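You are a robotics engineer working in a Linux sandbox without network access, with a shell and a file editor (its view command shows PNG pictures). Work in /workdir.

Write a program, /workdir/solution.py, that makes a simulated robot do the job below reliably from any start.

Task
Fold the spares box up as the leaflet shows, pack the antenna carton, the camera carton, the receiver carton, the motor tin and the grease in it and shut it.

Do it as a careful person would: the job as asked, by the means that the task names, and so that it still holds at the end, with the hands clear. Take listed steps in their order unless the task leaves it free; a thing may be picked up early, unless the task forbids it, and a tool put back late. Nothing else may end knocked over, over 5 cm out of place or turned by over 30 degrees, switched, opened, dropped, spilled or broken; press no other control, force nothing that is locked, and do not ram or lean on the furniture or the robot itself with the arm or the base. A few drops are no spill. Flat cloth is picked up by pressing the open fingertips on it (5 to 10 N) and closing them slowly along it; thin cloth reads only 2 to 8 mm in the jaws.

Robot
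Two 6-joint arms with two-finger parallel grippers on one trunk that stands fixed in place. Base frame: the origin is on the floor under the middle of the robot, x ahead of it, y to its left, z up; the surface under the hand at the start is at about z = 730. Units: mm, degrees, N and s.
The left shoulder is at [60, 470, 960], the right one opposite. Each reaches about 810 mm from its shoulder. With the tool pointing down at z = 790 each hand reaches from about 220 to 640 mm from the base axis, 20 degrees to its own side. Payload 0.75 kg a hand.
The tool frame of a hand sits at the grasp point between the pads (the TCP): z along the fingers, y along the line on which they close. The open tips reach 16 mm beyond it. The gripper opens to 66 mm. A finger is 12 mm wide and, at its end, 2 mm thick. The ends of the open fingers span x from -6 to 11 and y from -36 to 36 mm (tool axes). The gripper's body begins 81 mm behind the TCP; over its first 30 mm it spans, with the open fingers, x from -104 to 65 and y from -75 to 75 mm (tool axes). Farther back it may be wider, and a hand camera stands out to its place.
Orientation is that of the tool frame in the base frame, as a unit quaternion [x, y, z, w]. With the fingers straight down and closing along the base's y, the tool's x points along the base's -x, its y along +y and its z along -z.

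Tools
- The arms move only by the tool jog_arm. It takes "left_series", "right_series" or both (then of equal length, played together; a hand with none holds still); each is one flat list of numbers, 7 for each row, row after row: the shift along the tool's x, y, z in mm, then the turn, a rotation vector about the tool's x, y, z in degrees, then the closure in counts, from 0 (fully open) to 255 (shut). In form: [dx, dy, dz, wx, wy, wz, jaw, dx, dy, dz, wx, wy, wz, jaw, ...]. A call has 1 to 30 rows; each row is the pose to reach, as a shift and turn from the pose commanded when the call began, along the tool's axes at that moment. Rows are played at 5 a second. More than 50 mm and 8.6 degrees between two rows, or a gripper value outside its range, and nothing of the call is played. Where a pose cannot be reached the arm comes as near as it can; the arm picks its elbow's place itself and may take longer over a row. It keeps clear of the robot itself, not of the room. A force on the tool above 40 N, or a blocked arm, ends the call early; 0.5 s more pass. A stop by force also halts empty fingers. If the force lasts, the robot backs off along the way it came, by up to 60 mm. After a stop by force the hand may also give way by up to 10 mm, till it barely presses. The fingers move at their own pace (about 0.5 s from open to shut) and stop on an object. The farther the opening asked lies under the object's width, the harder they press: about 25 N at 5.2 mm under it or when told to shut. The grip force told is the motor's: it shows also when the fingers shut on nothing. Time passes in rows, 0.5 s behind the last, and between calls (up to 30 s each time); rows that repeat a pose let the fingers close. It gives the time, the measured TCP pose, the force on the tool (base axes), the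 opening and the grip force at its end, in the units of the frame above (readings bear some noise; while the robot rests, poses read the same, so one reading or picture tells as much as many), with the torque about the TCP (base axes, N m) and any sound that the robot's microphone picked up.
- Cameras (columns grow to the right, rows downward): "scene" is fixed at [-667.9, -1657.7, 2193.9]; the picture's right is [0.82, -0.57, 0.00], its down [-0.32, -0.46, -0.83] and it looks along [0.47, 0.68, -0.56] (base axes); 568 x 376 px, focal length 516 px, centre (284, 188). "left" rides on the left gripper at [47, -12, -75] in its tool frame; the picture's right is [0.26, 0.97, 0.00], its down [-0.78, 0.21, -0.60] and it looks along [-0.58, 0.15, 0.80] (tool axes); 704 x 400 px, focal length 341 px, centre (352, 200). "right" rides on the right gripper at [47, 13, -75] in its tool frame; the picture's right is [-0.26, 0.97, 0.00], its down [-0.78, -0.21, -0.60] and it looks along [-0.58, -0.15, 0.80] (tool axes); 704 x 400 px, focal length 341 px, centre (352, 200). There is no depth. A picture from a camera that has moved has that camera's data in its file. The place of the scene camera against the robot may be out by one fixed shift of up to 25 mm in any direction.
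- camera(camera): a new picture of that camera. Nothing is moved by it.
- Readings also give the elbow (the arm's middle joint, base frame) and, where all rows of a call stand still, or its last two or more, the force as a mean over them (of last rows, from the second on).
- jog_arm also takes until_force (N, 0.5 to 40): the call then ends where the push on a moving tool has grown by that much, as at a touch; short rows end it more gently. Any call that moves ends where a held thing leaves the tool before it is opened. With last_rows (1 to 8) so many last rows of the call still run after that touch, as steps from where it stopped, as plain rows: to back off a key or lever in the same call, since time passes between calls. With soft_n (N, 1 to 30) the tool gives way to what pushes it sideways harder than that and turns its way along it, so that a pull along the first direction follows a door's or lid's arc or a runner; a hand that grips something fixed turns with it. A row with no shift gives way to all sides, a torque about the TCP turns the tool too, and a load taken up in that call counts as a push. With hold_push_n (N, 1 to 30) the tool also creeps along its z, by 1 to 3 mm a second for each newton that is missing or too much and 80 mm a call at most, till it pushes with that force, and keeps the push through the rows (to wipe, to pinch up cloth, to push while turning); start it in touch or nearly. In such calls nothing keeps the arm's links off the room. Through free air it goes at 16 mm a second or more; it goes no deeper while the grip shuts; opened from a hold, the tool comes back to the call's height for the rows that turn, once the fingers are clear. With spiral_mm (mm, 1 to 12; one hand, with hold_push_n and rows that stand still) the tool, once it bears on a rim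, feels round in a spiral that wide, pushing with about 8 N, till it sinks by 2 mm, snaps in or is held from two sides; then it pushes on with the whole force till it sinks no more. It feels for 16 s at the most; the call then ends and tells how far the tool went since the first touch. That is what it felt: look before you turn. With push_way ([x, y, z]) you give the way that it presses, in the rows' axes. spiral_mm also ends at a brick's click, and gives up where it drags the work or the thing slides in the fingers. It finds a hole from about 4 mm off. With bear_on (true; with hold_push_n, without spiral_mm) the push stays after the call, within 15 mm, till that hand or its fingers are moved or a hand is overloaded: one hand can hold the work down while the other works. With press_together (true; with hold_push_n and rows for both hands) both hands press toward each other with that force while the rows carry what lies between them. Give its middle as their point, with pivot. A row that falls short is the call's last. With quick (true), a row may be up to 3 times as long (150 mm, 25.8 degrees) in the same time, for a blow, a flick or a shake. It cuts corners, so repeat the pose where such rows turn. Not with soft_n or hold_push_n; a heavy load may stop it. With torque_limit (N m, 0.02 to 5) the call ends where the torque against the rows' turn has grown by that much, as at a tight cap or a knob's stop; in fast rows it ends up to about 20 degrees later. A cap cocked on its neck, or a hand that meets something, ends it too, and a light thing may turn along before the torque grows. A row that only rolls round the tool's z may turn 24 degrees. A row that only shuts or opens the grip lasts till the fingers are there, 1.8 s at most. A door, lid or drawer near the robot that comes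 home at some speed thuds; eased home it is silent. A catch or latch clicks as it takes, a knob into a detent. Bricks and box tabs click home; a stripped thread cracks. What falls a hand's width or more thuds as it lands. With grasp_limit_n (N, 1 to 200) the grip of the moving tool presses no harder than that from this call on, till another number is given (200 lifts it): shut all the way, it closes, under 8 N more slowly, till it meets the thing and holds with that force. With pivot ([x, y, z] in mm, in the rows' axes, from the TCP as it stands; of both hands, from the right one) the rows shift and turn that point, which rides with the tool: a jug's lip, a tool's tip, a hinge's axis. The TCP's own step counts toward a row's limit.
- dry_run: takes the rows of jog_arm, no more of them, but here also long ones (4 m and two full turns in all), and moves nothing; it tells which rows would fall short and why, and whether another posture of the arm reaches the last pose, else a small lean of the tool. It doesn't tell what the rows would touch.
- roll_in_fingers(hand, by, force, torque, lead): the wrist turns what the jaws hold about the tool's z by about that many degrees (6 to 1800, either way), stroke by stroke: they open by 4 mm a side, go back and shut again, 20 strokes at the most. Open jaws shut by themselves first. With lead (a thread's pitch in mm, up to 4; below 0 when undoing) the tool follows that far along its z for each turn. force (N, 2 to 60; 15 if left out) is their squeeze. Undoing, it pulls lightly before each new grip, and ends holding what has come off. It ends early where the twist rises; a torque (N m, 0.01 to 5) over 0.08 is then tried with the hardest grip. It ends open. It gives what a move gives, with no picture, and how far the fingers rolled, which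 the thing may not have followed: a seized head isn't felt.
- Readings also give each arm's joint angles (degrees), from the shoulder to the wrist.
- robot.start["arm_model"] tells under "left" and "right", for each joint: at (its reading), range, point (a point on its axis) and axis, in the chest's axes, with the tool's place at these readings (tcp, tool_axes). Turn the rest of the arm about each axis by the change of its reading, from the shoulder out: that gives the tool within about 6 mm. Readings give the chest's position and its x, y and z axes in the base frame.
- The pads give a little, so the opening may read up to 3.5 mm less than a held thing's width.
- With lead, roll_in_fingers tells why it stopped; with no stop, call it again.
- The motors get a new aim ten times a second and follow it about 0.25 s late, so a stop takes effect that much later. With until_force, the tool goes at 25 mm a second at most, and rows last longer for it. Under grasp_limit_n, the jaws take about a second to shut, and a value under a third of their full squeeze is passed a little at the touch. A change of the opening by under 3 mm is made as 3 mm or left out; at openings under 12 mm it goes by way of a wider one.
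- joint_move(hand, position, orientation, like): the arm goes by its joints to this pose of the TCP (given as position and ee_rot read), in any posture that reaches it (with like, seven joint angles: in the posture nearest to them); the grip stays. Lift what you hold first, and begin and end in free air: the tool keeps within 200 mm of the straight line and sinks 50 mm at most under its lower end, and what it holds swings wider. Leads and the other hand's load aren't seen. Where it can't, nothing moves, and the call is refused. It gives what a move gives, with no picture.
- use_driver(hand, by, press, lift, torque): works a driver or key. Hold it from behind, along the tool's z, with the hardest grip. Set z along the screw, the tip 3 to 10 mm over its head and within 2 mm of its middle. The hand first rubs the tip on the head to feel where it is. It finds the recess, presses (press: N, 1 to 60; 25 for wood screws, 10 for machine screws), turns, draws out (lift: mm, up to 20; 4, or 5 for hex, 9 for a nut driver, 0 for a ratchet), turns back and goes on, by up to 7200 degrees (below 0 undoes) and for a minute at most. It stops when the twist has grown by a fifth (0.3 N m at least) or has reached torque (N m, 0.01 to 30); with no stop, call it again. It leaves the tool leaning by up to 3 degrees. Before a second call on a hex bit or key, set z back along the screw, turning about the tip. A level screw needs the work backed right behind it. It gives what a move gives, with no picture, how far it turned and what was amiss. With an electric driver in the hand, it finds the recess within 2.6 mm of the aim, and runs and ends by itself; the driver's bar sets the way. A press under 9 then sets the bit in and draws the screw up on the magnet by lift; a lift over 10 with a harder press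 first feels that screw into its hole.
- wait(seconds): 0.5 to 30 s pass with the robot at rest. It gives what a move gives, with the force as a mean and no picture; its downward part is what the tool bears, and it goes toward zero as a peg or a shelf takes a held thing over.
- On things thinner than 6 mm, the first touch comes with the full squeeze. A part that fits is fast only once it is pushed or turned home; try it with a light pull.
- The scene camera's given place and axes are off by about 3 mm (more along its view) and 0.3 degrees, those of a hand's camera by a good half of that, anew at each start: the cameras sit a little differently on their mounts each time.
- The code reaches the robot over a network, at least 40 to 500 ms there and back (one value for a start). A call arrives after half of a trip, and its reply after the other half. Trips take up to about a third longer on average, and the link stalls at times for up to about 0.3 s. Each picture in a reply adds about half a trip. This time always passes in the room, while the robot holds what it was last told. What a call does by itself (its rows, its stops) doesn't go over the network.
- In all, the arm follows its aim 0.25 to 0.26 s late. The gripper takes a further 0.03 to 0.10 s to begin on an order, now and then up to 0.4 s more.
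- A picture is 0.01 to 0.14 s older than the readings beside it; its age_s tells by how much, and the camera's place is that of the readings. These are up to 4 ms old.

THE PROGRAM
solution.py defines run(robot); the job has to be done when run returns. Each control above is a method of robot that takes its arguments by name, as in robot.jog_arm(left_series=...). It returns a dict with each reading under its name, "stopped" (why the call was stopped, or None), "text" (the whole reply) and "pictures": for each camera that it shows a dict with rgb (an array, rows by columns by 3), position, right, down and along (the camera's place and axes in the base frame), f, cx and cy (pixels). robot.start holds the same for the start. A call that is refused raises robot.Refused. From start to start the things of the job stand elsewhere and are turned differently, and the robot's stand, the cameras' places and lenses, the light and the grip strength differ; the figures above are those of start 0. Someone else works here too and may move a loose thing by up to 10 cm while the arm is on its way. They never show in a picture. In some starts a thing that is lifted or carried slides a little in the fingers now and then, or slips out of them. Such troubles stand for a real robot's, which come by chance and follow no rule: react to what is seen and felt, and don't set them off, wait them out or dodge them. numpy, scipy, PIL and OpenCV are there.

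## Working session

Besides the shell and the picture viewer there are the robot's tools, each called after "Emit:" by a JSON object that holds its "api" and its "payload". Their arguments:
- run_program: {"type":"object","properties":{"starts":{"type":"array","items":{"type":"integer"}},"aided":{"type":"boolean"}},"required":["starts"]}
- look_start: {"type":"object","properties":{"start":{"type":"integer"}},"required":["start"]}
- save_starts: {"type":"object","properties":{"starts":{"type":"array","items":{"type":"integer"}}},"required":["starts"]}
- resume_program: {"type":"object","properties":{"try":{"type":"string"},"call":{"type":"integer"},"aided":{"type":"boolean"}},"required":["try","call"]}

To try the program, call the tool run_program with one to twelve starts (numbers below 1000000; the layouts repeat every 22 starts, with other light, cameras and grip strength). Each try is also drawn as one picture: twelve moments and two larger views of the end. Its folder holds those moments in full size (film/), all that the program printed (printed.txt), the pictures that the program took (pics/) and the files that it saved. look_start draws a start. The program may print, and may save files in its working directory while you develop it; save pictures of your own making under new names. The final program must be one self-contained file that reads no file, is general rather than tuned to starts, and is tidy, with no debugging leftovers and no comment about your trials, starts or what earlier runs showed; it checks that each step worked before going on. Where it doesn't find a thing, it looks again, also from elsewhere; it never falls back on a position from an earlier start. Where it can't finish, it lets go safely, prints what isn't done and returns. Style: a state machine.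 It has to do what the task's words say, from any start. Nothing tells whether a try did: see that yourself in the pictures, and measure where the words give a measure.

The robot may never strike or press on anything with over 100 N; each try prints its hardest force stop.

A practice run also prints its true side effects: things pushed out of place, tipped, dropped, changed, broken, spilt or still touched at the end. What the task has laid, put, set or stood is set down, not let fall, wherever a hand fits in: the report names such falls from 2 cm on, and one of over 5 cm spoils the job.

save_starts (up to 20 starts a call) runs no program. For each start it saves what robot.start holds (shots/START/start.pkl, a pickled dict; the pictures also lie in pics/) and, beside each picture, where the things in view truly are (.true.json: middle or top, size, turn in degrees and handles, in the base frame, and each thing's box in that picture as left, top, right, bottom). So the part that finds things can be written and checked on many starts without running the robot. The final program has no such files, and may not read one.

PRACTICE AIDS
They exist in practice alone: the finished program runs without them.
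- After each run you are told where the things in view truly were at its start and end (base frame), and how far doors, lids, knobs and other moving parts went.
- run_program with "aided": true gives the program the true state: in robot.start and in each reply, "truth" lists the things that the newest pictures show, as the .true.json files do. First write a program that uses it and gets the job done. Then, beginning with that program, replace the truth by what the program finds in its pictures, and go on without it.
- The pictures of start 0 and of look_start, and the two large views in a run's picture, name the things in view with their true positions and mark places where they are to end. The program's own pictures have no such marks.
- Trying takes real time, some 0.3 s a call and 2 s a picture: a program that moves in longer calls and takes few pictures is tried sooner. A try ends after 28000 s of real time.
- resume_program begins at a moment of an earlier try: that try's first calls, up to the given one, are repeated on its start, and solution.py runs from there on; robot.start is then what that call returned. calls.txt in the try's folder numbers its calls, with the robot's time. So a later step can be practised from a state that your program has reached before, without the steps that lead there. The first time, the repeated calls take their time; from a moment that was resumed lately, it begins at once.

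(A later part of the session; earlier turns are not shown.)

```bash
cd /workdir && cat src/3_box.py
```

```text
class Cameras:
    """Points the hand cameras and takes their pictures."""

    ATTITUDES = ((15, 0), (15, 15), (30, 0), (30, 15), (0, 0), (0, 15), (-15, 15), (-15, 30), (-30, 30))

    def __init__(self, rig):
        self.rig, self.white = rig, {}
        self.mounts = {name: self.mount(name, rig.robot.start["pictures"][name]) for name in SIGN}

    def mount(self, name, shot):
        axes = Rotation.from_matrix(np.column_stack([shot["right"], shot["down"], shot["along"]]))
        return inverse(self.rig.hands[name].reading) @ frame(shot["position"], axes.as_rotvec(degrees=True))

    def viewpoint(self, name, target, height, yaw=0, attitudes=ATTITUDES):
        """A tool pose, this high over the table, from which the target (x, y) is in the middle of the picture."""
        arm = self.rig.hands[name].arm
        for tilt, lean in attitudes:
            pose = rx(-SIGN[name] * lean) @ rz(SIGN[name] * yaw) @ ry(tilt) @ DOWN
            along, eye = (pose @ self.mounts[name])[:3, 2:].T
            pose[:3, 3] = (*target[:2], TABLE) - eye + along * (height + eye[2]) / along[2]
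            lowest = apply(pose, np.vstack(HAND_SOLIDS + finger_solids(66)))[:, 2].min()
            if pose[0, 3] > 180 and lowest > TABLE + 50 and arm.room([pose, raised(pose, -25)]) > 10:
                return pose
        return None

    def take(self, name):
        shot = self.rig.call("camera", camera=name)["pictures"][name]
        hand, other = self.rig.hands[name], self.rig.hands[OTHER[name]]
        self.mounts[name] = self.mount(name, shot)
        blockers = [apply(hand.pose, solid) for solid in finger_solids(hand.gap)]
        blockers += [apply(other.pose, solid) for solid in finger_solids(other.gap) + HAND_SOLIDS]
        lens = shot["f"], np.array([shot["cx"], shot["cy"]]) - 0.5, shot["rgb"].shape[:2]
        picture = Picture(hand.arm.camera(hand.joints, self.mounts[name]), lens, blockers, shot["rgb"], self.white.get(name))
        self.white[name] = picture.white
        return picture

    def look(self, name, target, height=190, yaw=0, attitudes=ATTITUDES):
        """A picture of a place on the table; None if the hand cannot get it into view."""
        pose = self.viewpoint(name, target, height, yaw, attitudes)
        if pose is None:
            return None
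        self.rig.play({name: self.rig.route(name, Way(pose, 66), 130)}, step=35, turn=8, dwell=1, free=True)
        return self.take(name)


# ------------------------------------------------------------------------------------------------ folding the box

SIDES_PLACE, HEM_PLACE = on_table(315, 0, 0), on_table(330, -62, 90)
WINGS_PLACE, PACKING_PLACE = on_table(470, 0, 180), on_table(330, -28, 90)
HEM = ("front wall", "wall top", "inner wall")
LID = ("back wall", "lid", "flap")


def over_panels(*panels, behind=0.0):
    """The point (y, z) reached from a crease along panels given as (fold, length), and so far behind the last."""
    angles = np.cumsum([fold for fold, _ in panels])
    along = sum(length * ray(angle) for angle, (_, length) in zip(angles, panels))
    return (0, CARD / 2) + along - behind * ray(angles[-1] + 90)


class Box:
    """What is known of the box, and the ways to measure, move and hold it."""

    # Where a hand looks from to calibrate its arm: u of the target, height, yaw, tilt and lean.
    POSTURES = ((40, 280, 0, 15, 0), (130, 110, 0, -15, 30), (190, 100, -40, 0, 0), (-50, 110, -120, 0, 30),
                (-50, 110, 0, 30, 45), (60, 110, 160, 15, 45), (-50, 140, 160, 30, -10))

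    def __init__(self, rig, cameras):
        self.rig, self.cameras = rig, cameras
        self.pose, self.folds = None, dict.fromkeys(list(MODEL.panels)[1:], 0.0)
        self.guesses, self.moved = [], ()
        self.watch, self.hold = ("left", 40, 0), None

    def find(self):
        """The flat card's rough pose, from the first place where a camera sees enough of it."""
        for name, target in (("left", (420, 90)), ("right", (420, 40)), ("left", (420, 260)), ("right", (420, -180))):
            self.rig.rest(OTHER[name])
            picture = self.cameras.look(name, target, 300)
            pose = search(picture, self.folds, range(-180, 180, 8))
            fit = align(picture, pose, self.folds, [], UNCALIBRATED)
            if fit.found > 100 and fit.share > 0.6:
                return on_table(*fit.pose[:2, 3], yaw_of(fit.pose))
        raise Trouble("the flat box is not to be seen")

    def calibrate(self):
        """Measures the flat card from several postures of each arm, and fits the arms' errors to that."""
        arms = {name: hand.arm for name, hand in self.rig.hands.items()}
        pose, sightings = self.find(), []
        for name, hand in self.rig.hands.items():
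            self.rig.rest(OTHER[name])
            for u, height, yaw, tilt, lean in self.POSTURES:
                attitudes = [(tilt - less, lean + more) for less, more in product((0, 12, 24), (0, 12, 24))]
                picture = self.cameras.look(name, apply(pose, (u, 0, 0)), height, yaw, attitudes)
                if picture is None:
                    continue
                fit = align(picture, pose, self.folds, [], UNCALIBRATED, (40, 24, 12, 6, 3, 3))
                if fit.share < 0.85:
                    guess = search(picture, self.folds, yaw_of(pose) + np.arange(-16, 17, 8))
                    fit = max(fit, align(picture, guess, self.folds, [], UNCALIBRATED), key=lambda each: each.found)
                if fit.found > 50 and fit.share > 0.7:
                    sightings.append(Sighting(name, hand.joints, self.cameras.mounts[name],
                                              inverse(picture.camera) @ fit.pose, fit.information))
                    pose, misfit = calibrate(arms, sightings, pose)
                    if misfit > 150:
                        raise Trouble("the box did not lie still")
            if sum(sighting.name == name for sighting in sightings) < 5:
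                raise Trouble(f"the {name} camera saw too little of the box")
        self.pose = pose

    def expect(self, *outcomes):
        """Notes how the creases may stand after the next action, likeliest first; they may also stay as they are."""
        self.guesses = [{**self.folds, **outcome} for outcome in outcomes] + [self.folds]
        self.moved = sorted({name for outcome in outcomes for name in outcome})

    def inspect(self):
        """Measures the box's pose and creases, if anything has touched it; searches if it is not where it was."""
        if not self.guesses:
            return
        name, u, v = self.watch
        for height, yaw, part in ((190, 0, 1), (260, -20, 0.5), (320, 15, 0)):
            picture = self.cameras.look(name, apply(self.pose, (u * part, v * part, 0)), height, yaw)
            if picture is None:
                continue
            fit = measure(picture, self.pose, self.guesses, self.moved)
            if fit.share < 0.6:
                pose = search(picture, self.guesses[0], yaw_of(self.pose) + np.arange(-96, 97, 8))
                fit = max(fit, measure(picture, pose, self.guesses, self.moved), key=lambda each: each.found)
            if fit.found > 50 and fit.share > 0.5:
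                self.pose, self.folds = on_table(*fit.pose[:2, 3], yaw_of(fit.pose)), fit.angles
                self.guesses, self.moved = [], ()
                return
        raise Trouble("the box does not look as it should")

    def bench(self, name, u, v):
        """A hand's bench at a point of the box, with the box's axes that come nearest to the robot's."""
        return Bench(self.rig, name, self.pose @ at(u, v, 0) @ rz(-90 * round(yaw_of(self.pose) / 90)))

    def is_at(self, place, slack=1):
        shift, turn = apart(self.pose, place)
        return shift < 9 * slack and turn < 4 * slack

    def let_go(self):
        if self.hold:
            self.hold = None
            self.guesses = self.guesses or [self.folds]
        self.rig.rest(*sorted(SIGN, key=lambda name: -self.rig.hands[name].pose[2, 3]))

    def bring(self, place):
        for _ in range(4):
            if self.is_at(place):
                return
            self.let_go()
            self.expect()
            walls = [name for name in SIGN if self.folds[name + " side"] > 70]
            if walls:
                self.carry(place, walls)
            else:
                self.drag(place)
            self.rig.rest(OTHER[self.watch[0]])
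            self.inspect()
        if not self.is_at(place, 2):
            raise Trouble("the box cannot be moved to its place")

    def drag(self, place):
        """Slides the flat card with the fingertips of both hands."""
        poses, paths = glide(self.pose, place), {}
        for name, hand in self.rig.hands.items():
            choices = [[at(*apply(pose, (u, v * SIGN[name], CARD))) @ rx(-SIGN[name] * lean) @ DOWN @ FINGERTIPS
                        for pose in poses] for (u, v), lean in product(((0, 108), (45, 75), (-35, 75)), (10, 20, 30, 38))]
            paths[name] = max(choices, key=lambda path, arm=hand.arm: min(arm.room(path), 14))
        for name, path in paths.items():
            self.rig.go(name, Way(raised(path[0], 10), 0), exact=False)
        self.rig.play({name: [Way(path[0], 0), Way(path[0], 0, (0, 0, -7))] for name, path in paths.items()}, step=4)
        pulls = {name: (path[-1] - path[0])[:2, 3] / (apart(path[0], path[-1])[0] + 3) * 3 for name, path in paths.items()}
        self.rig.play({name: [Way(pose, 0, (*pulls[name], -7)) for pose in path] + [Way(path[-1], 0, (0, 0, -7))]
                       for name, path in paths.items()}, step=10)
        self.rig.play({name: [Way(hand.pose, 0), Way(raised(hand.pose, 12), 0), Way(raised(hand.pose, 60), 0)]
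                       for name, hand in self.rig.hands.items()}, step=12)
        self.pose = place

    def carry(self, place, walls):
        """Takes the box by one of its standing sides and slides it."""
        poses = glide(self.pose, place)
        choices = [(name, [pose @ at(0, SIDE_V * SIGN[wall], 28) @ rz(turn) @ DOWN @ FINGERTIPS for pose in poses])
                   for name in SIGN for wall in walls for turn in (0, 180)]
        name, path = max(choices, key=lambda choice: self.rig.hands[choice[0]].arm.room(choice[1]))
        self.rig.go(name, Way(raised(path[0], 30), 36), clear=100)
        self.rig.play({name: [Way(path[0], 36)] + [Way(path[0], 0)] * 4}, step=10)
        if self.rig.hands[name].gap > 1.0:
            self.pose = place
            self.rig.play({name: [Way(pose, 0) for pose in path[1:]]}, step=15, turn=6)
        end = self.rig.hands[name].aim.pose
        self.rig.play({name: [Way(end, 30), Way(end, 30), Way(raised(end, 60), 30)]}, step=12)

    def prepare(self, place, worker, watch, hold):
        """Has the box at its place, held by the other hand at (u, v, lean, force) and measured by the worker's camera."""
        self.watch = worker, *watch
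        if self.hold == (worker, hold) and self.is_at(place, 2.5):
            return
        self.bring(place)
        self.let_go()
        u, v, lean, force = hold
        bench = self.bench(OTHER[worker], u, v)
        self.hold = worker, hold
        self.expect()
        bench.go(bench.tips((0, 13), lean, 0))
        bench.play(bench.tips((0, CARD), lean, 0), bench.tips((0, CARD), lean, 0, (0, -force)), step=4)
        self.inspect()


class Folder:
    """The folds. Card springs back, so each crease is taken well past the angle at which it is to stay."""

    def __init__(self, rig, box):
        self.rig, self.box = rig, box

    def pry(self, bench, reach, gap, lean, push, lift, top=45):
        """Raises a flat panel by the friction of a finger pushed against its edge. Tells whether it came along."""
        holder = self.rig.hands[OTHER[bench.hand.name]]
        held = holder.aim

        def push_on(keys, step):
            ways = [bench.outer(point, lean + more, gap, force) for point, more, force in keys]
            braces = [Way(held.pose, held.gap, held.force - np.multiply(way.force, (0.6, 0.6, 0))) for way in ways]
            self.rig.play({bench.hand.name: ways, holder.name: braces}, step=step)

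        start = -reach - 9
        bench.go(bench.outer((start, 50), lean, gap), bench.outer((start, 6), lean, gap))
        bench.play(bench.outer((start, -3), lean, gap), step=3)
        floor = min(bench.outer_place()[1], 1.5)
        bench.hand.aim = bench.outer((start, floor), lean, gap)
        push_on([((start + 3, floor), 0, (0, -2)), ((-reach, floor), 0, (2, -3)), ((-reach, floor), 0, (push, -3))], 3)
        edge = bench.outer_place()[0]
        bench.hand.aim = bench.outer((edge, floor), lean, gap, (push, -3))
        crease = np.array([edge + reach, floor])
        if abs(crease[0]) < 12:
            push_on([(crease + reach * ray(a), a / 4, lift * min(a / 14, 1) * ray(a + 90)
                      - push * np.interp(a, (20, 45), (1, 0.6)) * ray(a)) for a in (0, 2, 5, *range(10, top + 1, 5))], 5)
        end = bench.outer_place()
        bench.hand.settle()
        push_on([(point, top / 4, (0, 0)) for point in (end, end + (-8, 2), (start - 6, end[1] + 2))], 8)
        return abs(np.linalg.norm(end - crease) - reach) < 7 and end[1] > 0.4 * reach

    def sweep(self, bench, reach, top, force, leans, gaps):
        """Pushes a raised panel over from behind; the lean and the opening change on the way."""
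        def way(angle, share=1):
            radius = np.interp(angle, (0, 30, 70), (reach - 2, reach - 9, 0.72 * reach))
            gap = np.interp(angle, (100, 150), gaps)
            push = share * force * np.interp(angle, (10, 90, 180), (0, 0.8, 1.3)) * ray(angle + 90)
            return bench.outer(over_panels((angle, radius), behind=1.5 if gap else 3.5),
                               np.interp(angle, (30, 110), leans), gap, push)

        bench.go(bench.outer((-reach - 14, 22), leans[0], gaps[0]), bench.outer((-reach - 9, 2), leans[0], gaps[0]), clear=0)
        bench.play(*(way(angle) for angle in (*range(2, top, 8), top)), step=5, dwell=2)
        clear = [bench.outer((-0.9 * reach, z), leans[1], gaps[0]) for z in (0.8 * reach, reach + 30)]
        bench.play(*(way(angle, 0) for angle in np.arange(top - 10, top / 2, -12)), *clear, step=8)

    def side(self, name):
        box = self.box
        box.prepare(SIDES_PLACE, name, (20, 50 * SIGN[name]), (0, -30 * SIGN[name], 27, 15))
        bench, side = box.bench(name, 0, SIDE_V * SIGN[name]), name + " side"
        box.expect({side: 86, name + " front ear": -38, name + " back ear": -38}, {side: 30})
        if box.folds[side] > 30 or self.pry(bench, 46, 66, 10, 14, 4.5):
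            self.sweep(bench, 46, 170, 4, (30, 26), (66, 14))

    def ear(self, name, which):
        """Pinches an ear of a standing side from above and turns it inward."""
        box, end = self.box, 1 if which == "back" else -1
        box.prepare(SIDES_PLACE, name, (20, 50 * SIGN[name]), (0, -30 * SIGN[name], 27, 15))
        bench, ear = box.bench(name, end * EAR_U, SIDE_V * SIGN[name]), f"{name} {which} ear"
        side, start, top, rest = box.folds[name + " side"], box.folds[ear], 156, 85

        def pinch(angle, gap=0, height=27, side=84):
            place = at(0, 0, CARD / 2) @ rx(90 - side) @ rz(end * angle) @ at(end * 34, 0, height)
            return bench.way(place @ rz(90 - end * 90) @ DOWN @ FINGERTIPS, gap)

        box.expect({ear: 80})
        bench.go(pinch(start, 36, 75, side), pinch(start, 36, 52, side))
        bench.play(pinch(start, 36, 27, side), *[pinch(start, 0, 27, side)] * 4, step=10)
        if bench.hand.gap < 1:
            rest = start
        else:
            bench.play(*(pinch(angle) for angle in (*np.arange(start, top, 8), top)), turn=8, dwell=1)
            bench.play(*(pinch(angle) for angle in np.linspace(top, rest, 10)), turn=8)
        bench.play(*[pinch(rest, 20, 27, side)] * 3, pinch(rest, 20, 80, side), step=12)

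    def flatten_back_ear(self, name):
        """Squeezes a back ear against its side, so that it stays clear of the rising back wall. Tells if it was caught."""
        box = self.box
        box.prepare(SIDES_PLACE, name, (20, 50 * SIGN[name]), (0, -30 * SIGN[name], 27, 15))
        bench = box.bench(name, EAR_U, SIDE_V * SIGN[name])

        def finger(x, y, gap=66, height=24, lean=10):
            return bench.way(at(x, y, height) @ rx(lean) @ rz(180) @ DOWN @ FINGERTIPS @ at(0, gap / 2, 0), gap)

        box.expect({name + " back ear": 95})
        bench.go(finger(32, 24, height=80), finger(32, 24, height=52))
        bench.play(finger(30, 24), *(finger(*-38 * ray(angle) * (1, -1)) for angle in (55, 75, 95, 115, 135)),
                   finger(-28, 20, 40), finger(-28, 10, 16, lean=7), *[finger(-28, 4.5, 0, lean=4)] * 4, step=12)
        caught = bench.hand.gap > 3.5
        bench.play(*[finger(-28, 20, 30)] * 2, finger(-28, 20, 30, 85), step=12)
        return caught

    def hem_bench(self, held_at=30):
        self.box.prepare(HEM_PLACE, "right", (-60, 0), (held_at, 0, 35, 17))
        return self.box.bench("right", -FRONT_U, 0)

    def raise_front(self):
        bench, front = self.hem_bench(), HEM[0]
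        self.box.expect({front: 41}, {front: 12})
        if self.box.folds[front] > 15 or self.pry(bench, 97, 66, 10, 9, 3, top=40):
            self.sweep(bench, 97, 88, 2.5, (30, 22), (40, 40))

    def crease_wall_top(self):
        """Pinches the front panel just beyond the front wall and bends it there."""
        bench, start = self.hem_bench(), self.box.folds[HEM[0]]

        def pinch(front, top, gap=0, along=1):
            return bench.tips(over_panels((front, WALL), (top, along)), 90 - front - top, gap)

        self.box.expect(dict(zip(HEM, (30, 40, 0))))
        bench.go(pinch(start, 0, 30, 85), pinch(start, 0, 30, 62))
        bench.play(pinch(start, 0, 30), *[pinch(start, 0)] * 4, step=10)
        if bench.hand.gap < 1:
            return bench.play(*[pinch(start, 0, 30)] * 2, pinch(start, 0, 30, 85), step=12)
        bench.play(*(pinch(*angles) for angles in tween([(start, 0), (14, 92)], 12)))
        return bench.play(pinch(31, 45), *[pinch(31, 45, 20)] * 2, pinch(31, 45, 20, 75))

    def lock_hem(self):
        """Rolls the inner wall over the ears and presses its tabs into their slots. Tells whether they clicked."""
        bench = self.hem_bench(46)
        front, top, inner = (self.box.folds[name] for name in HEM)

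        def roll(front, top, inner, along, lean, gap, push, down, behind=2.5):
            point = over_panels((front, WALL), (top, WALL_TOP), (inner, along), behind=behind)
            return bench.inner(point, lean, gap, (push, -down))

        def clamp(y, z, lean, gap, push=0, down=0):
            return bench.inner((y, z), lean, gap, (push, -down))

        self.box.expect(dict(zip(HEM, (90, 90, 89))), dict(zip(HEM, (53, 56, 39))))
        self.rig.heard = ""
        bench.go(roll(front, top, inner, 26, 15, 54, 0, 0, 28).raised(60), roll(front, top, inner, 26, 15, 54, 0, 0, 28))
        keys = [(82, 55, 3, 26, 15, 54, 3, 0), (84, 75, 10, 26, 15, 54, 2, 5), (86, 80, 25, 27, 12, 52, 1, 8),
                (88, 82, 45, 30, 10, 46, 0, 8), (89, 85, 65, 34, 6, 34, 0, 6), (90, 88, 80, 37, 3, 18, 0, 2)]
        bench.play(*(roll(*key) for key in tween([(front, top, inner, 26, 15, 54, 0, 0), keys[0]], 5)), step=8)
        bench.play(*(roll(*key) for key in tween(keys, 2)[1:]), step=8)
        for _ in range(3):
            bench.play(*[clamp(5.5, 10, 2, 0)] * 4)
            bench.play(*[clamp(5.5, 10, 11, 0, -5)] * 2, *[clamp(5.5, 10, 2, 0)] * 2)
            bench.play(*[clamp(16, 10, 1, 24)] * 2, *[clamp(16, 8, 1, 24)] * 2, step=5)
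            bench.play(*[clamp(5, 8, 1, 0)] * 4)
            bench.play(*[clamp(5, 8, 1, 0)] * 4, grasp_limit_n=9)
            bench.play(*[clamp(5, 8, 1, 0, 0, 16)] * 3, clamp(5, 8, 1, 0))
            bench.play(*[clamp(16, 8, 2, 24)] * 2, clamp(16, 62, 2, 24), step=8, grasp_limit_n=200)
            bench.play(*[clamp(7, 62, 0, 0)] * 2, clamp(7, 53, 0, 0), step=5)
            bench.play(clamp(7, 49, 0, 0), *[clamp(7, 49, 0, 0, 0, 18)] * 2, clamp(7, 50, 0, 0), clamp(7, 70, 0, 0), step=5)
            if "click" in self.rig.heard:
                return True
            bench.play(*[clamp(22, 70, 2, 40)] * 2, clamp(22, 10, 2, 40), step=10)
        bench.play(clamp(22, 70, 2, 40), step=10)
        return False

    def flap(self):
        box = self.box
        box.prepare(HEM_PLACE, "left", (215, 0), (176, 0, 36, 17))
        bench = box.bench("left", FLAP_U, 0)
        box.expect({"flap": 62}, {"flap": 20})
        if box.folds["flap"] > 30 or self.pry(bench, 37, 18, 20, 16, 7):
            self.sweep(bench, 37, 125, 7, (33, 45), (0, 0))

    def wing(self, side):
        box, name = self.box, side if abs(yaw_of(WINGS_PLACE)) < 90 else OTHER[side]
        box.prepare(WINGS_PLACE, name, (140, 45 * SIGN[side]), (170, -8 * SIGN[side], 34, 18))
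        bench, wing = box.bench(name, WING_U, WING_V * SIGN[side]), side + " wing"
        box.expect({wing: 92}, {wing: 25})
        if box.folds[wing] > 30 or self.pry(bench, 39, 30, 13, 16, 6):
            self.sweep(bench, 38, 172, 5, (30, 28), (50, 14))

    def back_the_box(self):
        """Stands the right fingertips before the front wall, so that the box cannot slide away from its lid."""
        self.box.bring(PACKING_PLACE)
        self.box.let_go()
        self.box.inspect()
        self.box.let_go()
        stop = self.box.bench("right", -FRONT_U - CARD / 2, 0)
        stop.go(stop.tips((-25, 90), 40, 0), stop.tips((-14, 36), 40, 0))
        stop.play(stop.tips((-3.5, 36), 40, 0), step=4)

    def crease_back(self, bench):
        """Pulls the lid up by its flap, which bends the back wall's crease and leaves room for a finger."""
        flap = self.box.folds["flap"]

        def pinch(back, gap=0, along=13, bend=0, pull=0):
            point = over_panels((back, FLAP_U - BACK_U), (flap - bend, along))
            return bench.tips(point, 90 - back - flap + bend, gap, pull * (ray(back) + ray(back + 90) / 2))

        bench.go(pinch(0, 34, 75), pinch(0, 34, 45))
        bench.play(pinch(0, 34), *[pinch(0)] * 4, step=10)
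        rest = 24 * (bench.hand.gap > 1)
        if rest:
            bench.play(*(pinch(56 * share, bend=7 * share, pull=4) for share in np.linspace(0, 1, 13)[1:]), step=15)
            bench.play(*(pinch(back) for back in np.linspace(46, rest, 4)), step=15)
        bench.play(*[pinch(rest, 24)] * 2, pinch(rest, 24, 60), step=15)

    def raise_back(self):
        self.back_the_box()
        self.box.watch = "left", 110, 0
        self.box.expect({"back wall": 22, "lid": 2})
        self.crease_back(self.box.bench("left", BACK_U, 0))

    def shut(self):
        """The left hand stands the back wall up and swings the lid over while the right hand tucks the flap in."""
        box = self.box
        self.back_the_box()
        bench, front = box.bench("left", BACK_U, 0), box.bench("right", BACK_U, 0)
        back_wall, lid_length = LID_U - BACK_U, FLAP_U - LID_U

        def lift(back, lid, lean, force=0, along=98, gap=0, behind=2):
            point = over_panels((back, back_wall), (lid, along + 16), behind=behind) - 16 * ray(max(back + lid, 113 - lean))
            return bench.inner(point, lean, gap, force * ray(back + lid + 90))

        def clamp(lid, force, push):
            upper = over_panels((90, back_wall), (lid, 52), behind=2)
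            span = upper - (-2.5, 32)
            return bench.inner(upper, np.degrees(np.arctan2(span[1], span[0])), np.linalg.norm(span) - 2,
                               force * ray(lid + 180) + (push, 0))

        def tuck(lid, flap, force=0, behind=2):
            point = over_panels((90, back_wall), (lid, lid_length), (flap, 22), behind=behind)
            return front.outer(point * (-1, 1), 45, 0, force * ray(180 + lid + flap) * (-1, 1))

        box.watch = "left", 20, 0
        box.expect(dict(zip(LID, (89, 91, 88))), dict(zip(LID, (45, 40, 65))), dict(zip(LID, (88, 70, 65))))
        bench.go(bench.tips((-200, 120), 40, 0), lift(14, 0, 52, behind=12), clear=130)
        keys = [(20, 2, 52, 0, 98, 0), (45, 10, 52, 1, 98, 0), (70, 12, 52, 1.5, 98, 0), (84, 14, 52, 2, 80, 30),
                (86, 22, 54, 3, 52, 64), (90, 45, 53, 4, 52, 64)]
        bench.play(*(lift(*key) for key in tween(keys, 3)[1:]), *(clamp(lid, 5, 4) for lid in (50, 55, 60, 64)), step=10)
        self.rig.play({"right": [front.outer((-142, 36), 42, 0), front.outer((-154, 75), 45, 0), tuck(64, 62, 0, 10)],
                       "left": [clamp(64, 5, 1)]}, step=10)
        self.rig.play({"right": [tuck(64, 62), tuck(64, 85, 3), tuck(64, 110, 6), tuck(70, 108, 6), tuck(77, 102, 6)],
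                       "left": [clamp(64, 5, 1), clamp(64, 5, 4), clamp(64, 5, 8), clamp(70, 5, 8), clamp(77, 6, 8)]}, step=6)
        self.rig.play({"right": [tuck(77, 90), tuck(77, 90, 0, 20)], "left": [clamp(77, 7, 4), clamp(77, 7, 3)]}, step=6)
        bench.play(clamp(84, 7, 3), clamp(90, 7, 3), step=6, dwell=2)
        bench.hand.settle()
        pose = bench.hand.pose
        bench.play(bench.hand.aim, *(Way(at(0, y, z) @ pose, 66) for y, z in ((12, 12), (60, 70))), step=8)
        box.let_go()
```

```bash
cd /workdir && cat src/4_job.py; cat build.sh; cat dev/harness.py
```

```text
# ------------------------------------------------------------------------------------------- handling the spares

def in_work_area(points, box):
    """Which table points the card or the hands will sweep while the box is moved and folded."""
    flat = np.vstack(MODEL.solids(np.eye(4), {}))
    swept = np.vstack([apply(pose, flat)[:, :2] for pose in glide(box, SIDES_PLACE, 2)])
    hull = cv2.convexHull(swept.astype(np.float32))
    dragged = np.array([cv2.pointPolygonTest(hull, (float(x), float(y)), True) > -15 for x, y in points[:, :2]])
    x, y = points[:, :2].T
    return dragged | ((x < 470) & (y > -255) & (y < 300)) | ((np.hypot(x - 322, y + 15) < 300) & (y > -190))


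class Stock:
    """Where the spares are, and the ways to move them."""

    SURVEY = ((450, 150), (450, 380), (560, 260), (330, 260))
    MAP_CENTRE, MAP_HALF, MAP_CELL = np.array([450.0, 0.0]), 140, 4.0

    def __init__(self, rig, cameras, box):
        self.rig, self.cameras, self.box = rig, cameras, box
        self.places, self.bare, self.in_hand = {}, None, None

    def spot(self, picture, spare):
        """A spare's pose in a picture, whether it stands on the table or on the card."""
        pose = find_spare(picture, spare)
        if pose is not None and (np.abs(apply(inverse(self.box.pose), pose[:3, 3])[:2] - (75, 0)) < (145, SIDE_V)).all():
            return find_spare(picture, spare, CARD)
        return pose

    def survey(self):
        """Looks the table over for the spares and for bare places."""
        pictures, views = [], {}
        for name in sorted(SIGN, key=lambda name: abs(self.rig.hands[name].pose[1, 3])):
            self.rig.rest(OTHER[name])
            for x, y in self.SURVEY[:2]:
                pictures.append(self.cameras.look(name, (x, y * SIGN[name]), 280))
        for picture, spare in product(pictures, SPARES):
            pose = self.spot(picture, spare)
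            if pose is not None:
                views.setdefault(spare.name, []).append((np.linalg.norm((pose - picture.camera)[:3, 3]), pose))
        self.places = {name: min(found, key=lambda view: view[0])[1] for name, found in views.items()}
        self.bare = bare_table(pictures, self.MAP_CENTRE, self.MAP_HALF, self.MAP_CELL)
        for spare in SPARES:
            if spare.name not in self.places:
                self.locate(spare)

    def locate(self, spare):
        """Finds a spare: where it was last, then from higher up, then all over the table."""
        last = self.places.pop(spare.name, None)
        looks = [] if last is None else [(spare.hand, last[:2, 3], 150), (spare.hand, last[:2, 3] + (40, 0), 260)]
        looks += [(name, (x, y * SIGN[name]), 240) for name in (spare.hand, OTHER[spare.hand]) for x, y in self.SURVEY[::-1]]
        for name, target, height in looks:
            self.rig.rest(OTHER[name])
            picture = self.cameras.look(name, target, height, attitudes=((25, 0), (25, 15), *Cameras.ATTITUDES))
            pose = None if picture is None else self.spot(picture, spare)
            if pose is not None:
                self.places[spare.name] = pose
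                return
        raise Trouble(f"the {spare.name} is not to be seen")

    def outline(self, spare):
        return apply(self.places[spare.name], spare.solid())

    def is_in_the_way(self, spare):
        shoulder = self.rig.hands[spare.hand].arm.shoulder
        far = np.linalg.norm((self.places[spare.name][:3, 3] - shoulder)[:2]) > 560
        return far or in_work_area(self.outline(spare), self.box.pose).any()

    def slot(self, spare):
        u, v, yaw = spare.slot
        return self.box.pose @ at(u, v, CARD) @ rz(yaw)

    def is_in_slot(self, spare):
        step = step_between(self.slot(spare), self.places[spare.name])
        return np.linalg.norm(step[:2]) < 4.5 and (spare.round or abs((step[5] + 90) % 180 - 90) < 6)

    def is_inside(self, spare):
        """Whether a spare stands in the box and leaves room for the lid's wings and flap."""
        u, v, _ = apply(inverse(self.box.pose), self.outline(spare)).T
        return u.min() > -48 and u.max() < 58 and np.abs(v).max() < 78

    def free_spots(self, spare):
        """Bare places outside the work area, the handiest first."""
        steps = np.arange(-self.MAP_HALF, self.MAP_HALF + 1) * self.MAP_CELL
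        points = np.stack(np.meshgrid(*(self.MAP_CENTRE[:, None] + steps), indexing="ij"), -1)[::2, ::2].reshape(-1, 2)
        room = cv2.distanceTransform(self.bare, cv2.DIST_L2, 5)[::2, ::2].ravel() * self.MAP_CELL
        radius = np.hypot(*spare.size[:2]) / 2
        for other in SPARES:
            if other is not spare and other.name in self.places:
                gap = np.linalg.norm(points - self.places[other.name][:2, 3], axis=1) - np.hypot(*other.size[:2]) / 2
                room = np.minimum(room, gap)
        reach = np.linalg.norm(points - self.rig.hands[spare.hand].arm.shoulder[:2], axis=1)
        usable = (room > radius + 8) & (reach < 550) & (points[:, 0] > 330) & (np.abs(points[:, 1]) < 470)
        points, cost = points[usable], (0.05 * reach + np.maximum(radius + 24 - room, 0) * 4)[usable]
        for angle in range(0, 360, 45):
            outside = ~in_work_area(points + (radius + 8) * ray(angle), self.box.pose) if len(points) else []
            points, cost = points[outside], cost[outside]
        return points[np.argsort(cost)]

    def is_clear(self, spare, pose, opening):
        """Whether open fingers at this pose keep off the other spares."""
        fingers = apply(pose, block((-8, 3, 15), (-opening / 2 - 8, -opening / 2, opening / 2, opening / 2 + 8), (16,)))
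        for other in SPARES:
            if other is not spare and other.name in self.places:
                hull = cv2.convexHull(self.outline(other)[:, :2].astype(np.float32))
                if any(cv2.pointPolygonTest(hull, (float(x), float(y)), True) > -2 for x, y, _ in fingers):
                    return False
        return True

    def plan(self, spare, goal, exact):
        """Tool poses that take a spare to a goal, and its width between the jaws. An exact goal also fixes its yaw."""
        arm, start = self.rig.hands[spare.hand].arm, self.places[spare.name]
        length, width, height = spare.size
        turns = (0, 180) if exact or spare.round or length > 58 else (0, 180, 90, 270)
        pitches = (0, 10, -10, 18, -18, 28, -28, 38, -38)[:5 if exact else 9]
        options = product(pitches, (0,) if exact else (0, 10, -10, 20, -20, 26, -26), turns,
                          range(0, 360, 15) if spare.round else (0, 180), (0,) if exact else (0, 30, -30, 60, -60, 90, -90))
        choices = []
        for pitch, roll, turn, spin, twist in options:
            source = start @ rz(spin)
            target = goal if exact else on_table(*goal[:2, 3], yaw_of(source) + twist)
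            yaws = [(yaw_of(pose) + turn + 180) % 360 - 180 for pose in (source, target)]
            cost = abs(pitch) + 3 * abs(roll) + 20 * (turn % 180 > 0) + 0.1 * abs(yaws[0] - yaws[1]) + 0.05 * np.abs(yaws).sum()
            choices.append((cost, len(choices), source, target, pitch, roll, turn))
        for (_, _, source, target, pitch, roll, turn), wary in (
                (choice, wary) for wary in (True, False) for choice in sorted(choices)):
            across = length if turn % 180 else width
            depth = max(height - 11, 2 + (across / 2 + 8) * abs(np.sin(np.radians(roll))))
            grasp = at(spare.grip * exact, 0, depth) @ rz(turn) @ rx(roll) @ ry(pitch) @ DOWN @ FINGERTIPS
            if arm.room([source @ grasp]) < 4 or (wary and not self.is_clear(spare, source @ grasp, min(across + 16, 66))):
                continue
            heights = (44, 44, 50, 57, 57, 57, 57) if exact else (40,) * 7
            path = [pose @ grasp for pose in (source, *map(raised, glide(source, target), heights), target)]
            if arm.room(path) > 4:
                return path, across
        raise Trouble(f"the {spare.name} cannot be reached")

    def take(self, spare, goal, exact):
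        """Looks at a spare from just above and grips it. Returns the rest of its path."""
        name, hand = spare.hand, self.rig.hands[spare.hand]
        self.rig.rest(OTHER[name])
        for _ in range(4):
            path, across = self.plan(spare, goal, exact)
            hover = path[0] @ at(25, 0, -80)
            self.rig.go(name, Way(hover, 66), clear=100, exact=False)
            pose = self.spot(self.cameras.take(name), spare)
            if pose is None:
                self.locate(spare)
                if apart(self.plan(spare, goal, exact)[0][0], path[0])[0] < 5:
                    break
            else:
                self.places[spare.name] = pose
                if apart(self.plan(spare, goal, exact)[0][0], path[0])[0] < 25:
                    break
        path, across = self.plan(spare, goal, exact)
        opening = min(across + 16, 66)
        self.rig.go(name, Way(raised(path[0], 50), opening), Way(raised(path[0], 22), opening), clear=60)
        self.rig.play({name: [Way(path[0], opening)]}, step=10)
        if hand.pose[2, 3] < path[0][2, 3] + 6:
            self.in_hand = spare, across, path[0]
            self.rig.play({name: [Way(path[0], across - 6)]}, dwell=3)
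        self.check_grip(spare, across)
        return path[1:], across

    def check_grip(self, spare, across):
        if not across - 4.5 < self.rig.hands[spare.hand].gap < across + 6:
            raise Trouble(f"the {spare.name} is not well in the fingers")

    def move(self, spare, goal, exact):
        name, hand = spare.hand, self.rig.hands[spare.hand]
        path, across = self.take(spare, goal, exact)
        self.rig.play({name: [Way(path[0], across - 6)]}, step=12)
        self.check_grip(spare, across)
        self.rig.play({name: [Way(pose, across - 6) for pose in path[1:-1]]}, step=22, turn=8, free=True)
        self.check_grip(spare, across)
        self.rig.play({name: [Way(raised(path[-1], 26), across - 6)]}, step=12, free=True)
        self.rig.play({name: [Way(raised(path[-1], -0.5), across - 6)]}, step=8)
        self.check_grip(spare, across)
        if hand.pose[2, 3] > path[-1][2, 3] + 7:
            raise Trouble(f"the {spare.name} came down on something")
        self.in_hand, self.places[spare.name] = None, goal
        self.rig.play({name: [Way(path[-1], across + 6)] * 3 + [Way(raised(path[-1], 70), across + 6)]}, step=10)
        self.locate(spare)

    def put_back(self):
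        """Sets a spare that is still in the fingers down where it came from."""
        spare, across, source = self.in_hand
        hand = self.rig.hands[spare.hand]
        self.in_hand = None
        if hand.gap > across - 4.5 and apart(hand.pose, source)[0] > 8:
            self.rig.go(spare.hand, Way(raised(source, 15), across - 6), clear=70)
            self.rig.play({spare.hand: [Way(source, across - 6)]}, step=8)
        self.rig.play({spare.hand: [Way(hand.pose, min(across + 12, 66))] * 3}, free=True)

    def park(self, spare):
        spots = self.free_spots(spare)
        if not len(spots):
            raise Trouble(f"there is no room for the {spare.name}")
        cv2.circle(self.bare, (np.round((spots[0] - self.MAP_CENTRE) / self.MAP_CELL) + self.MAP_HALF).astype(int)[::-1].tolist(), 2, 0, -1)
        self.move(spare, on_table(*spots[0]), exact=False)


# ------------------------------------------------------------------------------------------------------- the job

class State(Enum):
    CALIBRATE = "find the flat box"
    CLEAR = "make room for folding"
    SIDES = "fold the sides up"
    EARS = "fold the ears in"
    HEM = "fold and lock the front wall"
    FLAP = "crease the lid's flap"
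    WINGS = "crease the lid's wings"
    PACK = "pack the spares"
    SHUT = "shut the lid"
    DONE = "done"


class Job:
    """The state machine. A visit to a state checks what has been reached, then does one action or moves on."""

    VISITS, TROUBLES = 18, 5

    def __init__(self, robot):
        self.rig = Rig(robot)
        self.cameras = Cameras(self.rig)
        self.box = Box(self.rig, self.cameras)
        self.folder = Folder(self.rig, self.box)
        self.stock = Stock(self.rig, self.cameras, self.box)
        self.state, self.visits, self.troubles, self.felt = State.CALIBRATE, Counter(), Counter(), set()

    def calibrate(self):
        for name, hand in self.rig.hands.items():
            hand.arm.errors = Arm.PERFECT
            self.rig.swing(name, at(330, 300 * SIGN[name], 1000) @ DOWN)
        self.box.calibrate()
        return State.CLEAR

    def clear(self):
        stock = self.stock
        if stock.bare is None or len(stock.places) < len(SPARES):
            stock.survey()
        in_the_way = [spare for spare in SPARES if stock.is_in_the_way(spare)]
        if not in_the_way:
            self.box.expect()
            self.rig.rest("right")
            return State.SIDES
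        stock.park(max(in_the_way, key=lambda spare: (spare.hand, spare.size[0])))
        return State.CLEAR

    def sides(self):
        self.box.inspect()
        for name in ("right", "left"):
            if self.box.folds[name + " side"] < 76:
                self.folder.side(name)
                return State.SIDES
        return State.EARS

    def ears(self):
        self.box.inspect()
        for name in ("left", "right"):
            if self.box.folds[name + " back ear"] < 55:
                self.folder.ear(name, "back")
            elif name + " back ear" not in self.felt:
                if self.folder.flatten_back_ear(name):
                    self.felt.add(name + " back ear")
            elif self.box.folds[name + " front ear"] < 55:
                self.folder.ear(name, "front")
            else:
                continue
            return State.EARS
        return State.HEM

    def hem(self):
        self.box.inspect()
        front, top, inner = (self.box.folds[name] for name in HEM)
        if "tabs" in self.felt and front > 80:
            return State.FLAP
        if top + inner > 25:
            if self.folder.lock_hem():
                self.felt.add("tabs")
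        elif front > 30:
            self.folder.crease_wall_top()
        else:
            self.folder.raise_front()
        return State.HEM

    def flap(self):
        self.box.inspect()
        if self.box.folds["flap"] > 48:
            return State.WINGS
        self.folder.flap()
        return State.FLAP

    def wings(self):
        self.box.inspect()
        for side in SIGN:
            if self.box.folds[side + " wing"] < 84:
                self.folder.wing(side)
                return State.WINGS
        return State.PACK

    def pack(self):
        box, stock = self.box, self.stock
        if box.hold or not box.is_at(PACKING_PLACE, 2.5):
            box.let_go()
            box.watch = "left", 30, 0
            box.bring(PACKING_PLACE)
        box.inspect()
        for spare in SPARES:
            if spare.name not in stock.places:
                stock.locate(spare)
            if not stock.is_in_slot(spare):
                stock.move(spare, stock.slot(spare), exact=True)
                return State.PACK
        return State.SHUT

    def shut(self):
        self.box.inspect()
        back, lid, _ = (self.box.folds[name] for name in LID)
        if back > 82 and back + lid > 174:
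            return State.DONE
        if back < 12:
            self.folder.raise_back()
        else:
            self.folder.shut()
        return State.SHUT

    def let_go(self):
        """Sets down what is carried, opens the fingers and draws both hands back."""
        if self.stock.in_hand:
            self.stock.put_back()
        for name, hand in self.rig.hands.items():
            hand.settle()
            if hand.pose[2, 3] < TABLE + 130:
                gap = max(hand.gap, 20) if hand.gap > 1 else 0
                self.rig.play({name: [Way(hand.pose, gap)] * 3 + [Way(hand.pose @ at(0, 0, -45), gap)]},
                              step=12, grasp_limit_n=200)
        self.box.let_go()

    def step(self):
        """One visit to the present state."""
        self.visits[self.state] += 1
        try:
            self.state = getattr(self, self.state.name.lower())()
        except Trouble as trouble:
            print(f"Trouble while trying to {self.state.value}: {trouble}")
            self.troubles[self.state] += 1
            self.recover()

    def recover(self):
        for _ in range(3):
            try:
                return self.let_go()
            except Trouble as trouble:
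                print(f"Trouble while letting go: {trouble}")
        return None

    def run(self):
        while self.state is not State.DONE:
            if self.visits[self.state] >= self.VISITS or self.troubles[self.state] >= self.TROUBLES:
                states = list(State)
                print("Not done: " + "; ".join(state.value for state in states[states.index(self.state):-1]))
                break
            self.step()
        else:
            print("The box is folded, packed and shut.")
        self.recover()


def run(robot):
    Job(robot).run()
#!/bin/bash
# usage: build.sh final | build.sh dev ['python dict of harness options']
cd /workdir
cat src/1_geo.py src/2_vis.py src/3_box.py src/4_job.py > dev/prog.py
cp dev/prog.py solution.py
if [ "$1" = dev ]; then
cat >> solution.py <<EOT


import sys; sys.path.insert(0,'/workdir/dev')
import harness
def run(robot):
    harness.run(robot, globals(), **${2:-{\}})
EOT
fi
python -m pyflakes dev/prog.py 2>/dev/null; python -c "import ast;ast.parse(open('solution.py').read())"; wc -l dev/prog.py
import sys,os,glob,pickle,time,traceback,io,numpy as np,cv2,enum
from collections import Counter
SHORT={'left side':'LS','right side':'RS','left front ear':'LFE','right front ear':'RFE','left back ear':'LBE','right back ear':'RBE','front wall':'FW','wall top':'WT','inner wall':'IW','back wall':'BW','lid':'LID','lid flap':'FLAP','left lid wing':'LW','right lid wing':'RW'}
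MINE={'lid flap':'flap','left lid wing':'left wing','right lid wing':'right wing'}
def fmt(v,n=0): return '['+' '.join(f'{x:.{n}f}' for x in np.ravel(v))+']'
def run(robot,G,until=None,patch=None,pics=True):
    out=open('trace.txt','w',buffering=1); T={}; seen={}; S=dict(n=0,t=0,last=robot.start); summary=[]; shots=[]
    def log(*a): print(*a,file=out)
    def note(r):
        for t in r.get('truth') or []: T[t['name']]=t
        if 'left_position' in r: S['last']=r; S['t']=r.get('t',S['t'])
    def changes():
        o=''
        for k,t in T.items():
            n=k[11:]
            if n in SHORT:
                if abs(t['now']-seen.get(n,0))>0.9: o+=f' {SHORT[n]}={t["now"]:.0f}'; seen[n]=t['now']
            elif k=='spares box' or k in [s.name for s in G['SPARES']]:
                v=np.array([*t['centre'],t['yaw'],t.get('tilt',0)])
                if k not in seen or np.abs(v-seen[k]).max()>1.5:
                    if k in seen: o+=f' {k.split()[-1] if k=="spares box" else k.split()[0]}={fmt(t["centre"])}@{t["yaw"]+90*(k=="spares box"):.0f}'+(f'/{t["tilt"]}' if t.get('tilt') else '')
                    seen[k]=v
        return o
    def where():
        f=sys._getframe(); names=[]
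        while f:
            if f.f_globals is G and f.f_code.co_name not in('run','step','play','send','call','<genexpr>','<lambda>'): names.append(f.f_code.co_name); 
            f=f.f_back
        return '/'.join(names[::-1][1:][-3:] or names)
    note(robot.start); changes()
    if patch: exec(open(patch).read(),G)
    job=G['Job'](robot) if 'left' in (robot.start.get('pictures') or {}) and robot.start.get('t',0)<0.01 else None
    classes={k:v for k,v in G.items() if isinstance(v,type) and getattr(v,'__module__',None)==G['__name__']}
    class Pk(pickle.Pickler):
        def persistent_id(s,o):
            if o is robot: return ('robot',)
            if isinstance(o,enum.Enum): return ('enum',type(o).__name__,o.name)
            if isinstance(o,type) and classes.get(o.__name__) is o: return ('class',o.__name__)
            if type(o).__name__=='Spare': return ('spare',o.name)
            if callable(o) and getattr(o,'hook',0): return ('none',)
    class Up(pickle.Unpickler):
        def persistent_load(s,p):
            return {'robot':lambda:robot,'enum':lambda:G[p[1]][p[2]],'class':lambda:G[p[1]],'spare':lambda:[x for x in G['SPARES'] if x.name==p[1]][0],'none':lambda:None}[p[0]]()
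    def key(r): return (round(r.get('t',-1),1),*np.round(r['left_position'],0),*np.round(r['right_position'],0))
    ck=[]
    if job is None:
        for fn in sorted(glob.glob('/workdir/runs/*/ckpt.pkl'),reverse=True):
            try: c=[c for c in pickle.load(open(fn,'rb')) if np.abs(np.subtract(c['key'],key(robot.start))).max()<1.1]
            except Exception: continue
            if c: c=c[-1]; job=Up(io.BytesIO(c['job'])).load(); S['n']=c['n']; T.update({**c['T'],**T}); changes(); log('resumed',fn,c['n']); break
        else: print('no checkpoint',key(robot.start)); return
        job.visits.clear(); job.troubles.clear()
    def call(self,control,**a):
        try: r=call0(self,control,**a)
        except G['Trouble'] as e: log('REFUSED',e); raise
        S['n']+=1; note(r); S['cam']=control=='camera'
        if control=='camera': S['shot']=r['pictures'][a['camera']]; return r
        o=f"#{S['n']} {S['t']:.0f}s {where()}"
        for h,hand in self.hands.items():
            if h+'_series' in a or a.get('hand')==h:
                o+=f" |{h[0].upper()} e={fmt(hand.pose[:3,3]-hand.aim.pose[:3,3],1)} F={fmt(r[h+'_wrist_force'])} g={r[h+'_finger_gap']:.1f}"
        if r.get('heard'): o+=' HEARD '+r['heard']
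        if r.get('stopped'): o+=' STOPPED '+r['stopped'][:80]
        o+=''.join(' !!'+k[:90] for k in r if 'out of reach' in k or 'short' in k)
        log(o+changes()); return r
    call0=G['Rig'].call; G['Rig'].call=call
    def take(self,name):
        p=take0(self,name); S['pic']=p
        if pics:
            fn=os.path.abspath(f"im_{S['n']:03d}.png"); cv2.imwrite(fn,S['shot']['rgb'][...,::-1])
            shots.append(dict(n=S['n'],name=name,file=fn,camera=p.camera,lens=(p.focal,p.centre,p.shape),white=p.white,free=np.packbits(p.free),T=dict(T),pose=job.box.pose,guesses=list(job.box.guesses),moved=job.box.moved,where=where(),joints=self.rig.hands[name].joints,mount=self.mounts[name]))
        return p
    take0=G['Cameras'].take; G['Cameras'].take=take
    def truebox():
        t=T['spares box']; return G['on_table'](*t['centre'][:2],t['yaw']+90)
    def measure(*a):
        t0=time.process_time(); f=measure0(*a); o=f"  #{S['n']} fit n={f.found} share={f.share:.2f} {time.process_time()-t0:.1f}s"
        if 'spares box' in T:
            d=G['step_between'](truebox(),f.pose); o+=f" err={fmt(d[[0,1,5]],1)}"
            for k,s in SHORT.items():
                tr=T.get('spares box '+k,{}).get('now',np.nan); e=f.angles[MINE.get(k,k)]
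                if abs(tr-e)>2.5 or MINE.get(k,k) in a[3]: o+=f' {s}:{e:.0f}/{tr:.0f}'
        else: o+=' '+fmt([*f.pose[:2,3],G['yaw_of'](f.pose)])+''.join(f' {s}:{f.angles[MINE.get(k,k)]:.0f}' for k,s in SHORT.items() if MINE.get(k,k) in a[3])
        log(o); return f
    measure0=G['measure']; G['measure']=measure
    def calibrate(arms,s,box):
        t0=time.process_time(); r=cal0(arms,s,box)
        log(f"  #{S['n']} calib {s[-1].name} misfit={r[1]:.0f} info={s[-1].information[0,0]:.0f} {time.process_time()-t0:.1f}s"+(f" err={fmt(G['step_between'](truebox(),r[0])[[0,1,5]],1)}" if 'spares box' in T else '')); return r
    cal0=G['calibrate']; G['calibrate']=calibrate
    def spot(self,pic,spare):
        p=spot0(self,pic,spare); t=T.get(spare.name)
        if p is None:
            if 'survey' not in where(): log(f"  #{S['n']} {spare.name} NOT SEEN")
        else: log(f"  #{S['n']} {spare.name} {fmt(p[:3,3])}"+(f" err={fmt(p[:2,3]-t['centre'][:2],1)} {0 if spare.round else (G['yaw_of'](p)-t['yaw']+90)%180-90:.0f}" if t else ''))
        return p
    spot0=G['Stock'].spot; G['Stock'].spot=spot
    def pr(*a): s=' '.join(map(str,a)); log('PRINT',s); summary.append(f"#{S['n']} {s[:150]}")
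    G['print']=pr; G['log']=log; G['TRUTH']=T
    class Stop(Exception): pass
    def step(self):
        if until and self.state.name==until: raise Stop
        if not S.get('cam'):
            pass
        b=io.BytesIO(); Pk(b).dump(self); 
        log(f"== {self.state.name} {self.visits[self.state]} at call {S['n']}")
        step0(self)
    def prepared(self,*a,**k):
        return prep0(self,*a,**k)
    step0=G['Job'].step
    def step(self):
        b=io.BytesIO(); Pk(b).dump(self); ck.append(dict(key=key(S['last']),n=S['n'],job=b.getvalue(),T=dict(T)))
        pickle.dump(ck,open('ckpt.pkl','wb')); pickle.dump(shots,open('shots.pkl','wb'))
        log(f"== {self.state.name} {self.visits[self.state]} at call {S['n']}")
        if until and self.state.name==until: raise Stop
        step0(self)
    G['Job'].step=step
    try: job.run()
    except Stop: pass
    except Exception: s=traceback.format_exc(); log(s); summary.append(s[-700:])
    finally:
        pickle.dump(shots,open('shots.pkl','wb'))
        summary.append(f"{job.state.name} t={S['t']:.0f} "+' '.join(f'{k.name[:3]}{v}' for k,v in job.visits.items()))
        log('END',summary[-1]); print('\n'.join(summary[-7:]))
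```

```bash
cd /workdir && ls runs | tail -5; grep -n "==" runs/054_start0/trace.txt | tail -5; echo; sed -n '/#14[5-9] /,$p' runs/054_start19/trace.txt | cut -c1-190 | head -70
```

```text
053_start3
053_start8
054_start0
054_start19
054_start8
96:== CLEAR 3 at call 87
98:== SIDES 0 at call 88
139:== SIDES 1 at call 128
163:== SIDES 2 at call 151
166:== EARS 0 at call 153

#145 353s prepare/go/go |R e=[1.6 -1.2 -2.3] F=[-3 -4 3] g=0.0
#146 354s prepare/go/go |R e=[0.9 -2.5 -2.9] F=[6 5 -5] g=0.0
#147 356s prepare/go/go |R e=[0.8 -0.4 1.2] F=[-1 -0 -5] g=0.0
#148 358s side/prepare |R e=[1.9 1.3 0.4] F=[-4 -7 23] g=0.0
#149 361s prepare/inspect/look |L e=[-0.7 0.2 3.0] F=[-5 8 -2] g=65.9
  #150 fit n=191 share=0.97 0.0s err=[3.4 -2.1 -0.1]
#151 365s pry/go/go |L e=[0.2 0.8 0.3] F=[0 -0 3] g=65.9 box=[319 0 731]@-1
#152 366s side/pry |L e=[1.2 0.5 4.8] F=[-8 9 18] g=65.9
#153 368s side/pry/push_on |L e=[1.6 0.0 0.4] F=[-2 18 10] g=66.1 |R e=[2.1 1.4 0.3] F=[-2 -15 23] g=0.0
#154 371s side/pry/push_on |L e=[1.5 4.4 -4.1] F=[4 9 3] g=65.9 |R e=[2.2 1.6 0.3] F=[-3 -12 23] g=0.0 LS=38
#155 373s side/pry/push_on |L e=[2.2 1.6 -2.5] F=[5 -6 -4] g=65.9 |R e=[2.2 1.8 0.4] F=[-2 -5 22] g=0.0 LS=15
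#156 374s sweep/go/go |L e=[3.3 1.9 0.1] F=[-9 13 16] g=65.9
#157 376s sweep/go/go |L e=[3.6 2.1 0.3] F=[-3 10 19] g=65.9
#158 376s sweep/go/go |L e=[3.1 2.0 0.1] F=[-3 8 14] g=65.7
#159 378s side/sweep |L e=[5.8 66.9 6.6] F=[-13 21 27] g=65.9 STOPPED stopped in row 3 (left hand): the force on the tool passed its limit at 40 N (th
PRINT Trouble while trying to fold the sides up: stopped in row 3 (left hand): the force on the tool passed its limit at 40 N (the readings are from after the stop); the commanded pose is no
#160 380s let_go |L e=[-2.9 -5.5 3.9] F=[4 -5 -5] g=65.9
#161 382s let_go |R e=[2.9 4.3 8.5] F=[5 6 -5] g=0.0
#162 385s let_go/rest/go |L e=[-1.2 -4.1 2.8] F=[6 -3 -1] g=65.9
#163 389s let_go/rest/go |R e=[-0.5 -0.3 6.8] F=[6 3 -2] g=0.0
== SIDES 2 at call 163
#164 393s inspect/look |L e=[-4.1 -1.1 1.4] F=[-4 9 -2] g=65.9
  #165 fit n=201 share=0.88 0.2s err=[2.6 -1.7 -0.1] LS:39/15 LFE:-8/0 LBE:-7/0
#166 397s let_go/rest/go |L e=[0.8 -1.2 4.0] F=[6 -2 -1] g=65.9
#167 401s prepare/go/go |R e=[0.9 5.3 2.8] F=[-4 -4 3] g=0.0
#168 402s prepare/go/go |R e=[-1.6 0.9 -1.5] F=[5 6 -6] g=0.0
#169 403s prepare/go/go |R e=[-1.4 0.5 -1.1] F=[0 2 -6] g=0.0
#170 405s side/prepare |R e=[1.0 -0.3 0.3] F=[-1 -2 22] g=0.0
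#171 408s prepare/inspect/look |L e=[1.7 0.9 1.3] F=[-5 9 -1] g=65.9
  #172 fit n=199 share=0.88 0.0s err=[3.1 -1.7 -0.1] LS:32/15 LFE:-6/0 LBE:-7/0
#173 412s sweep/go/go |L e=[4.4 -6.2 2.6] F=[-2 4 3] g=65.9
#174 413s sweep/go/go |L e=[0.9 -0.0 0.5] F=[5 -4 -4] g=65.9
#175 420s side/sweep |L e=[0.6 -0.9 15.6] F=[-10 16 25] g=13.7 LS=151 LFE=-38 LBE=-38
#176 421s side/sweep |L e=[0.5 -3.5 8.7] F=[-4 9 20] g=13.3 LS=161 LFE=-79 LBE=-79
#177 426s side/sweep |L e=[0.0 1.0 -0.6] F=[1 -1 -5] g=65.7 LS=85 LFE=-38 LBE=-38
== SIDES 3 at call 177
#178 429s inspect/look |L e=[0.2 2.4 2.8] F=[-5 9 -1] g=65.7
  #179 fit n=236 share=0.91 0.2s err=[2.6 -1.1 -0.2] LS:85/85 LFE:-39/-38 LBE:-39/-38
== EARS 0 at call 179
END EARS t=429 CAL1 CLE6 SID4
```

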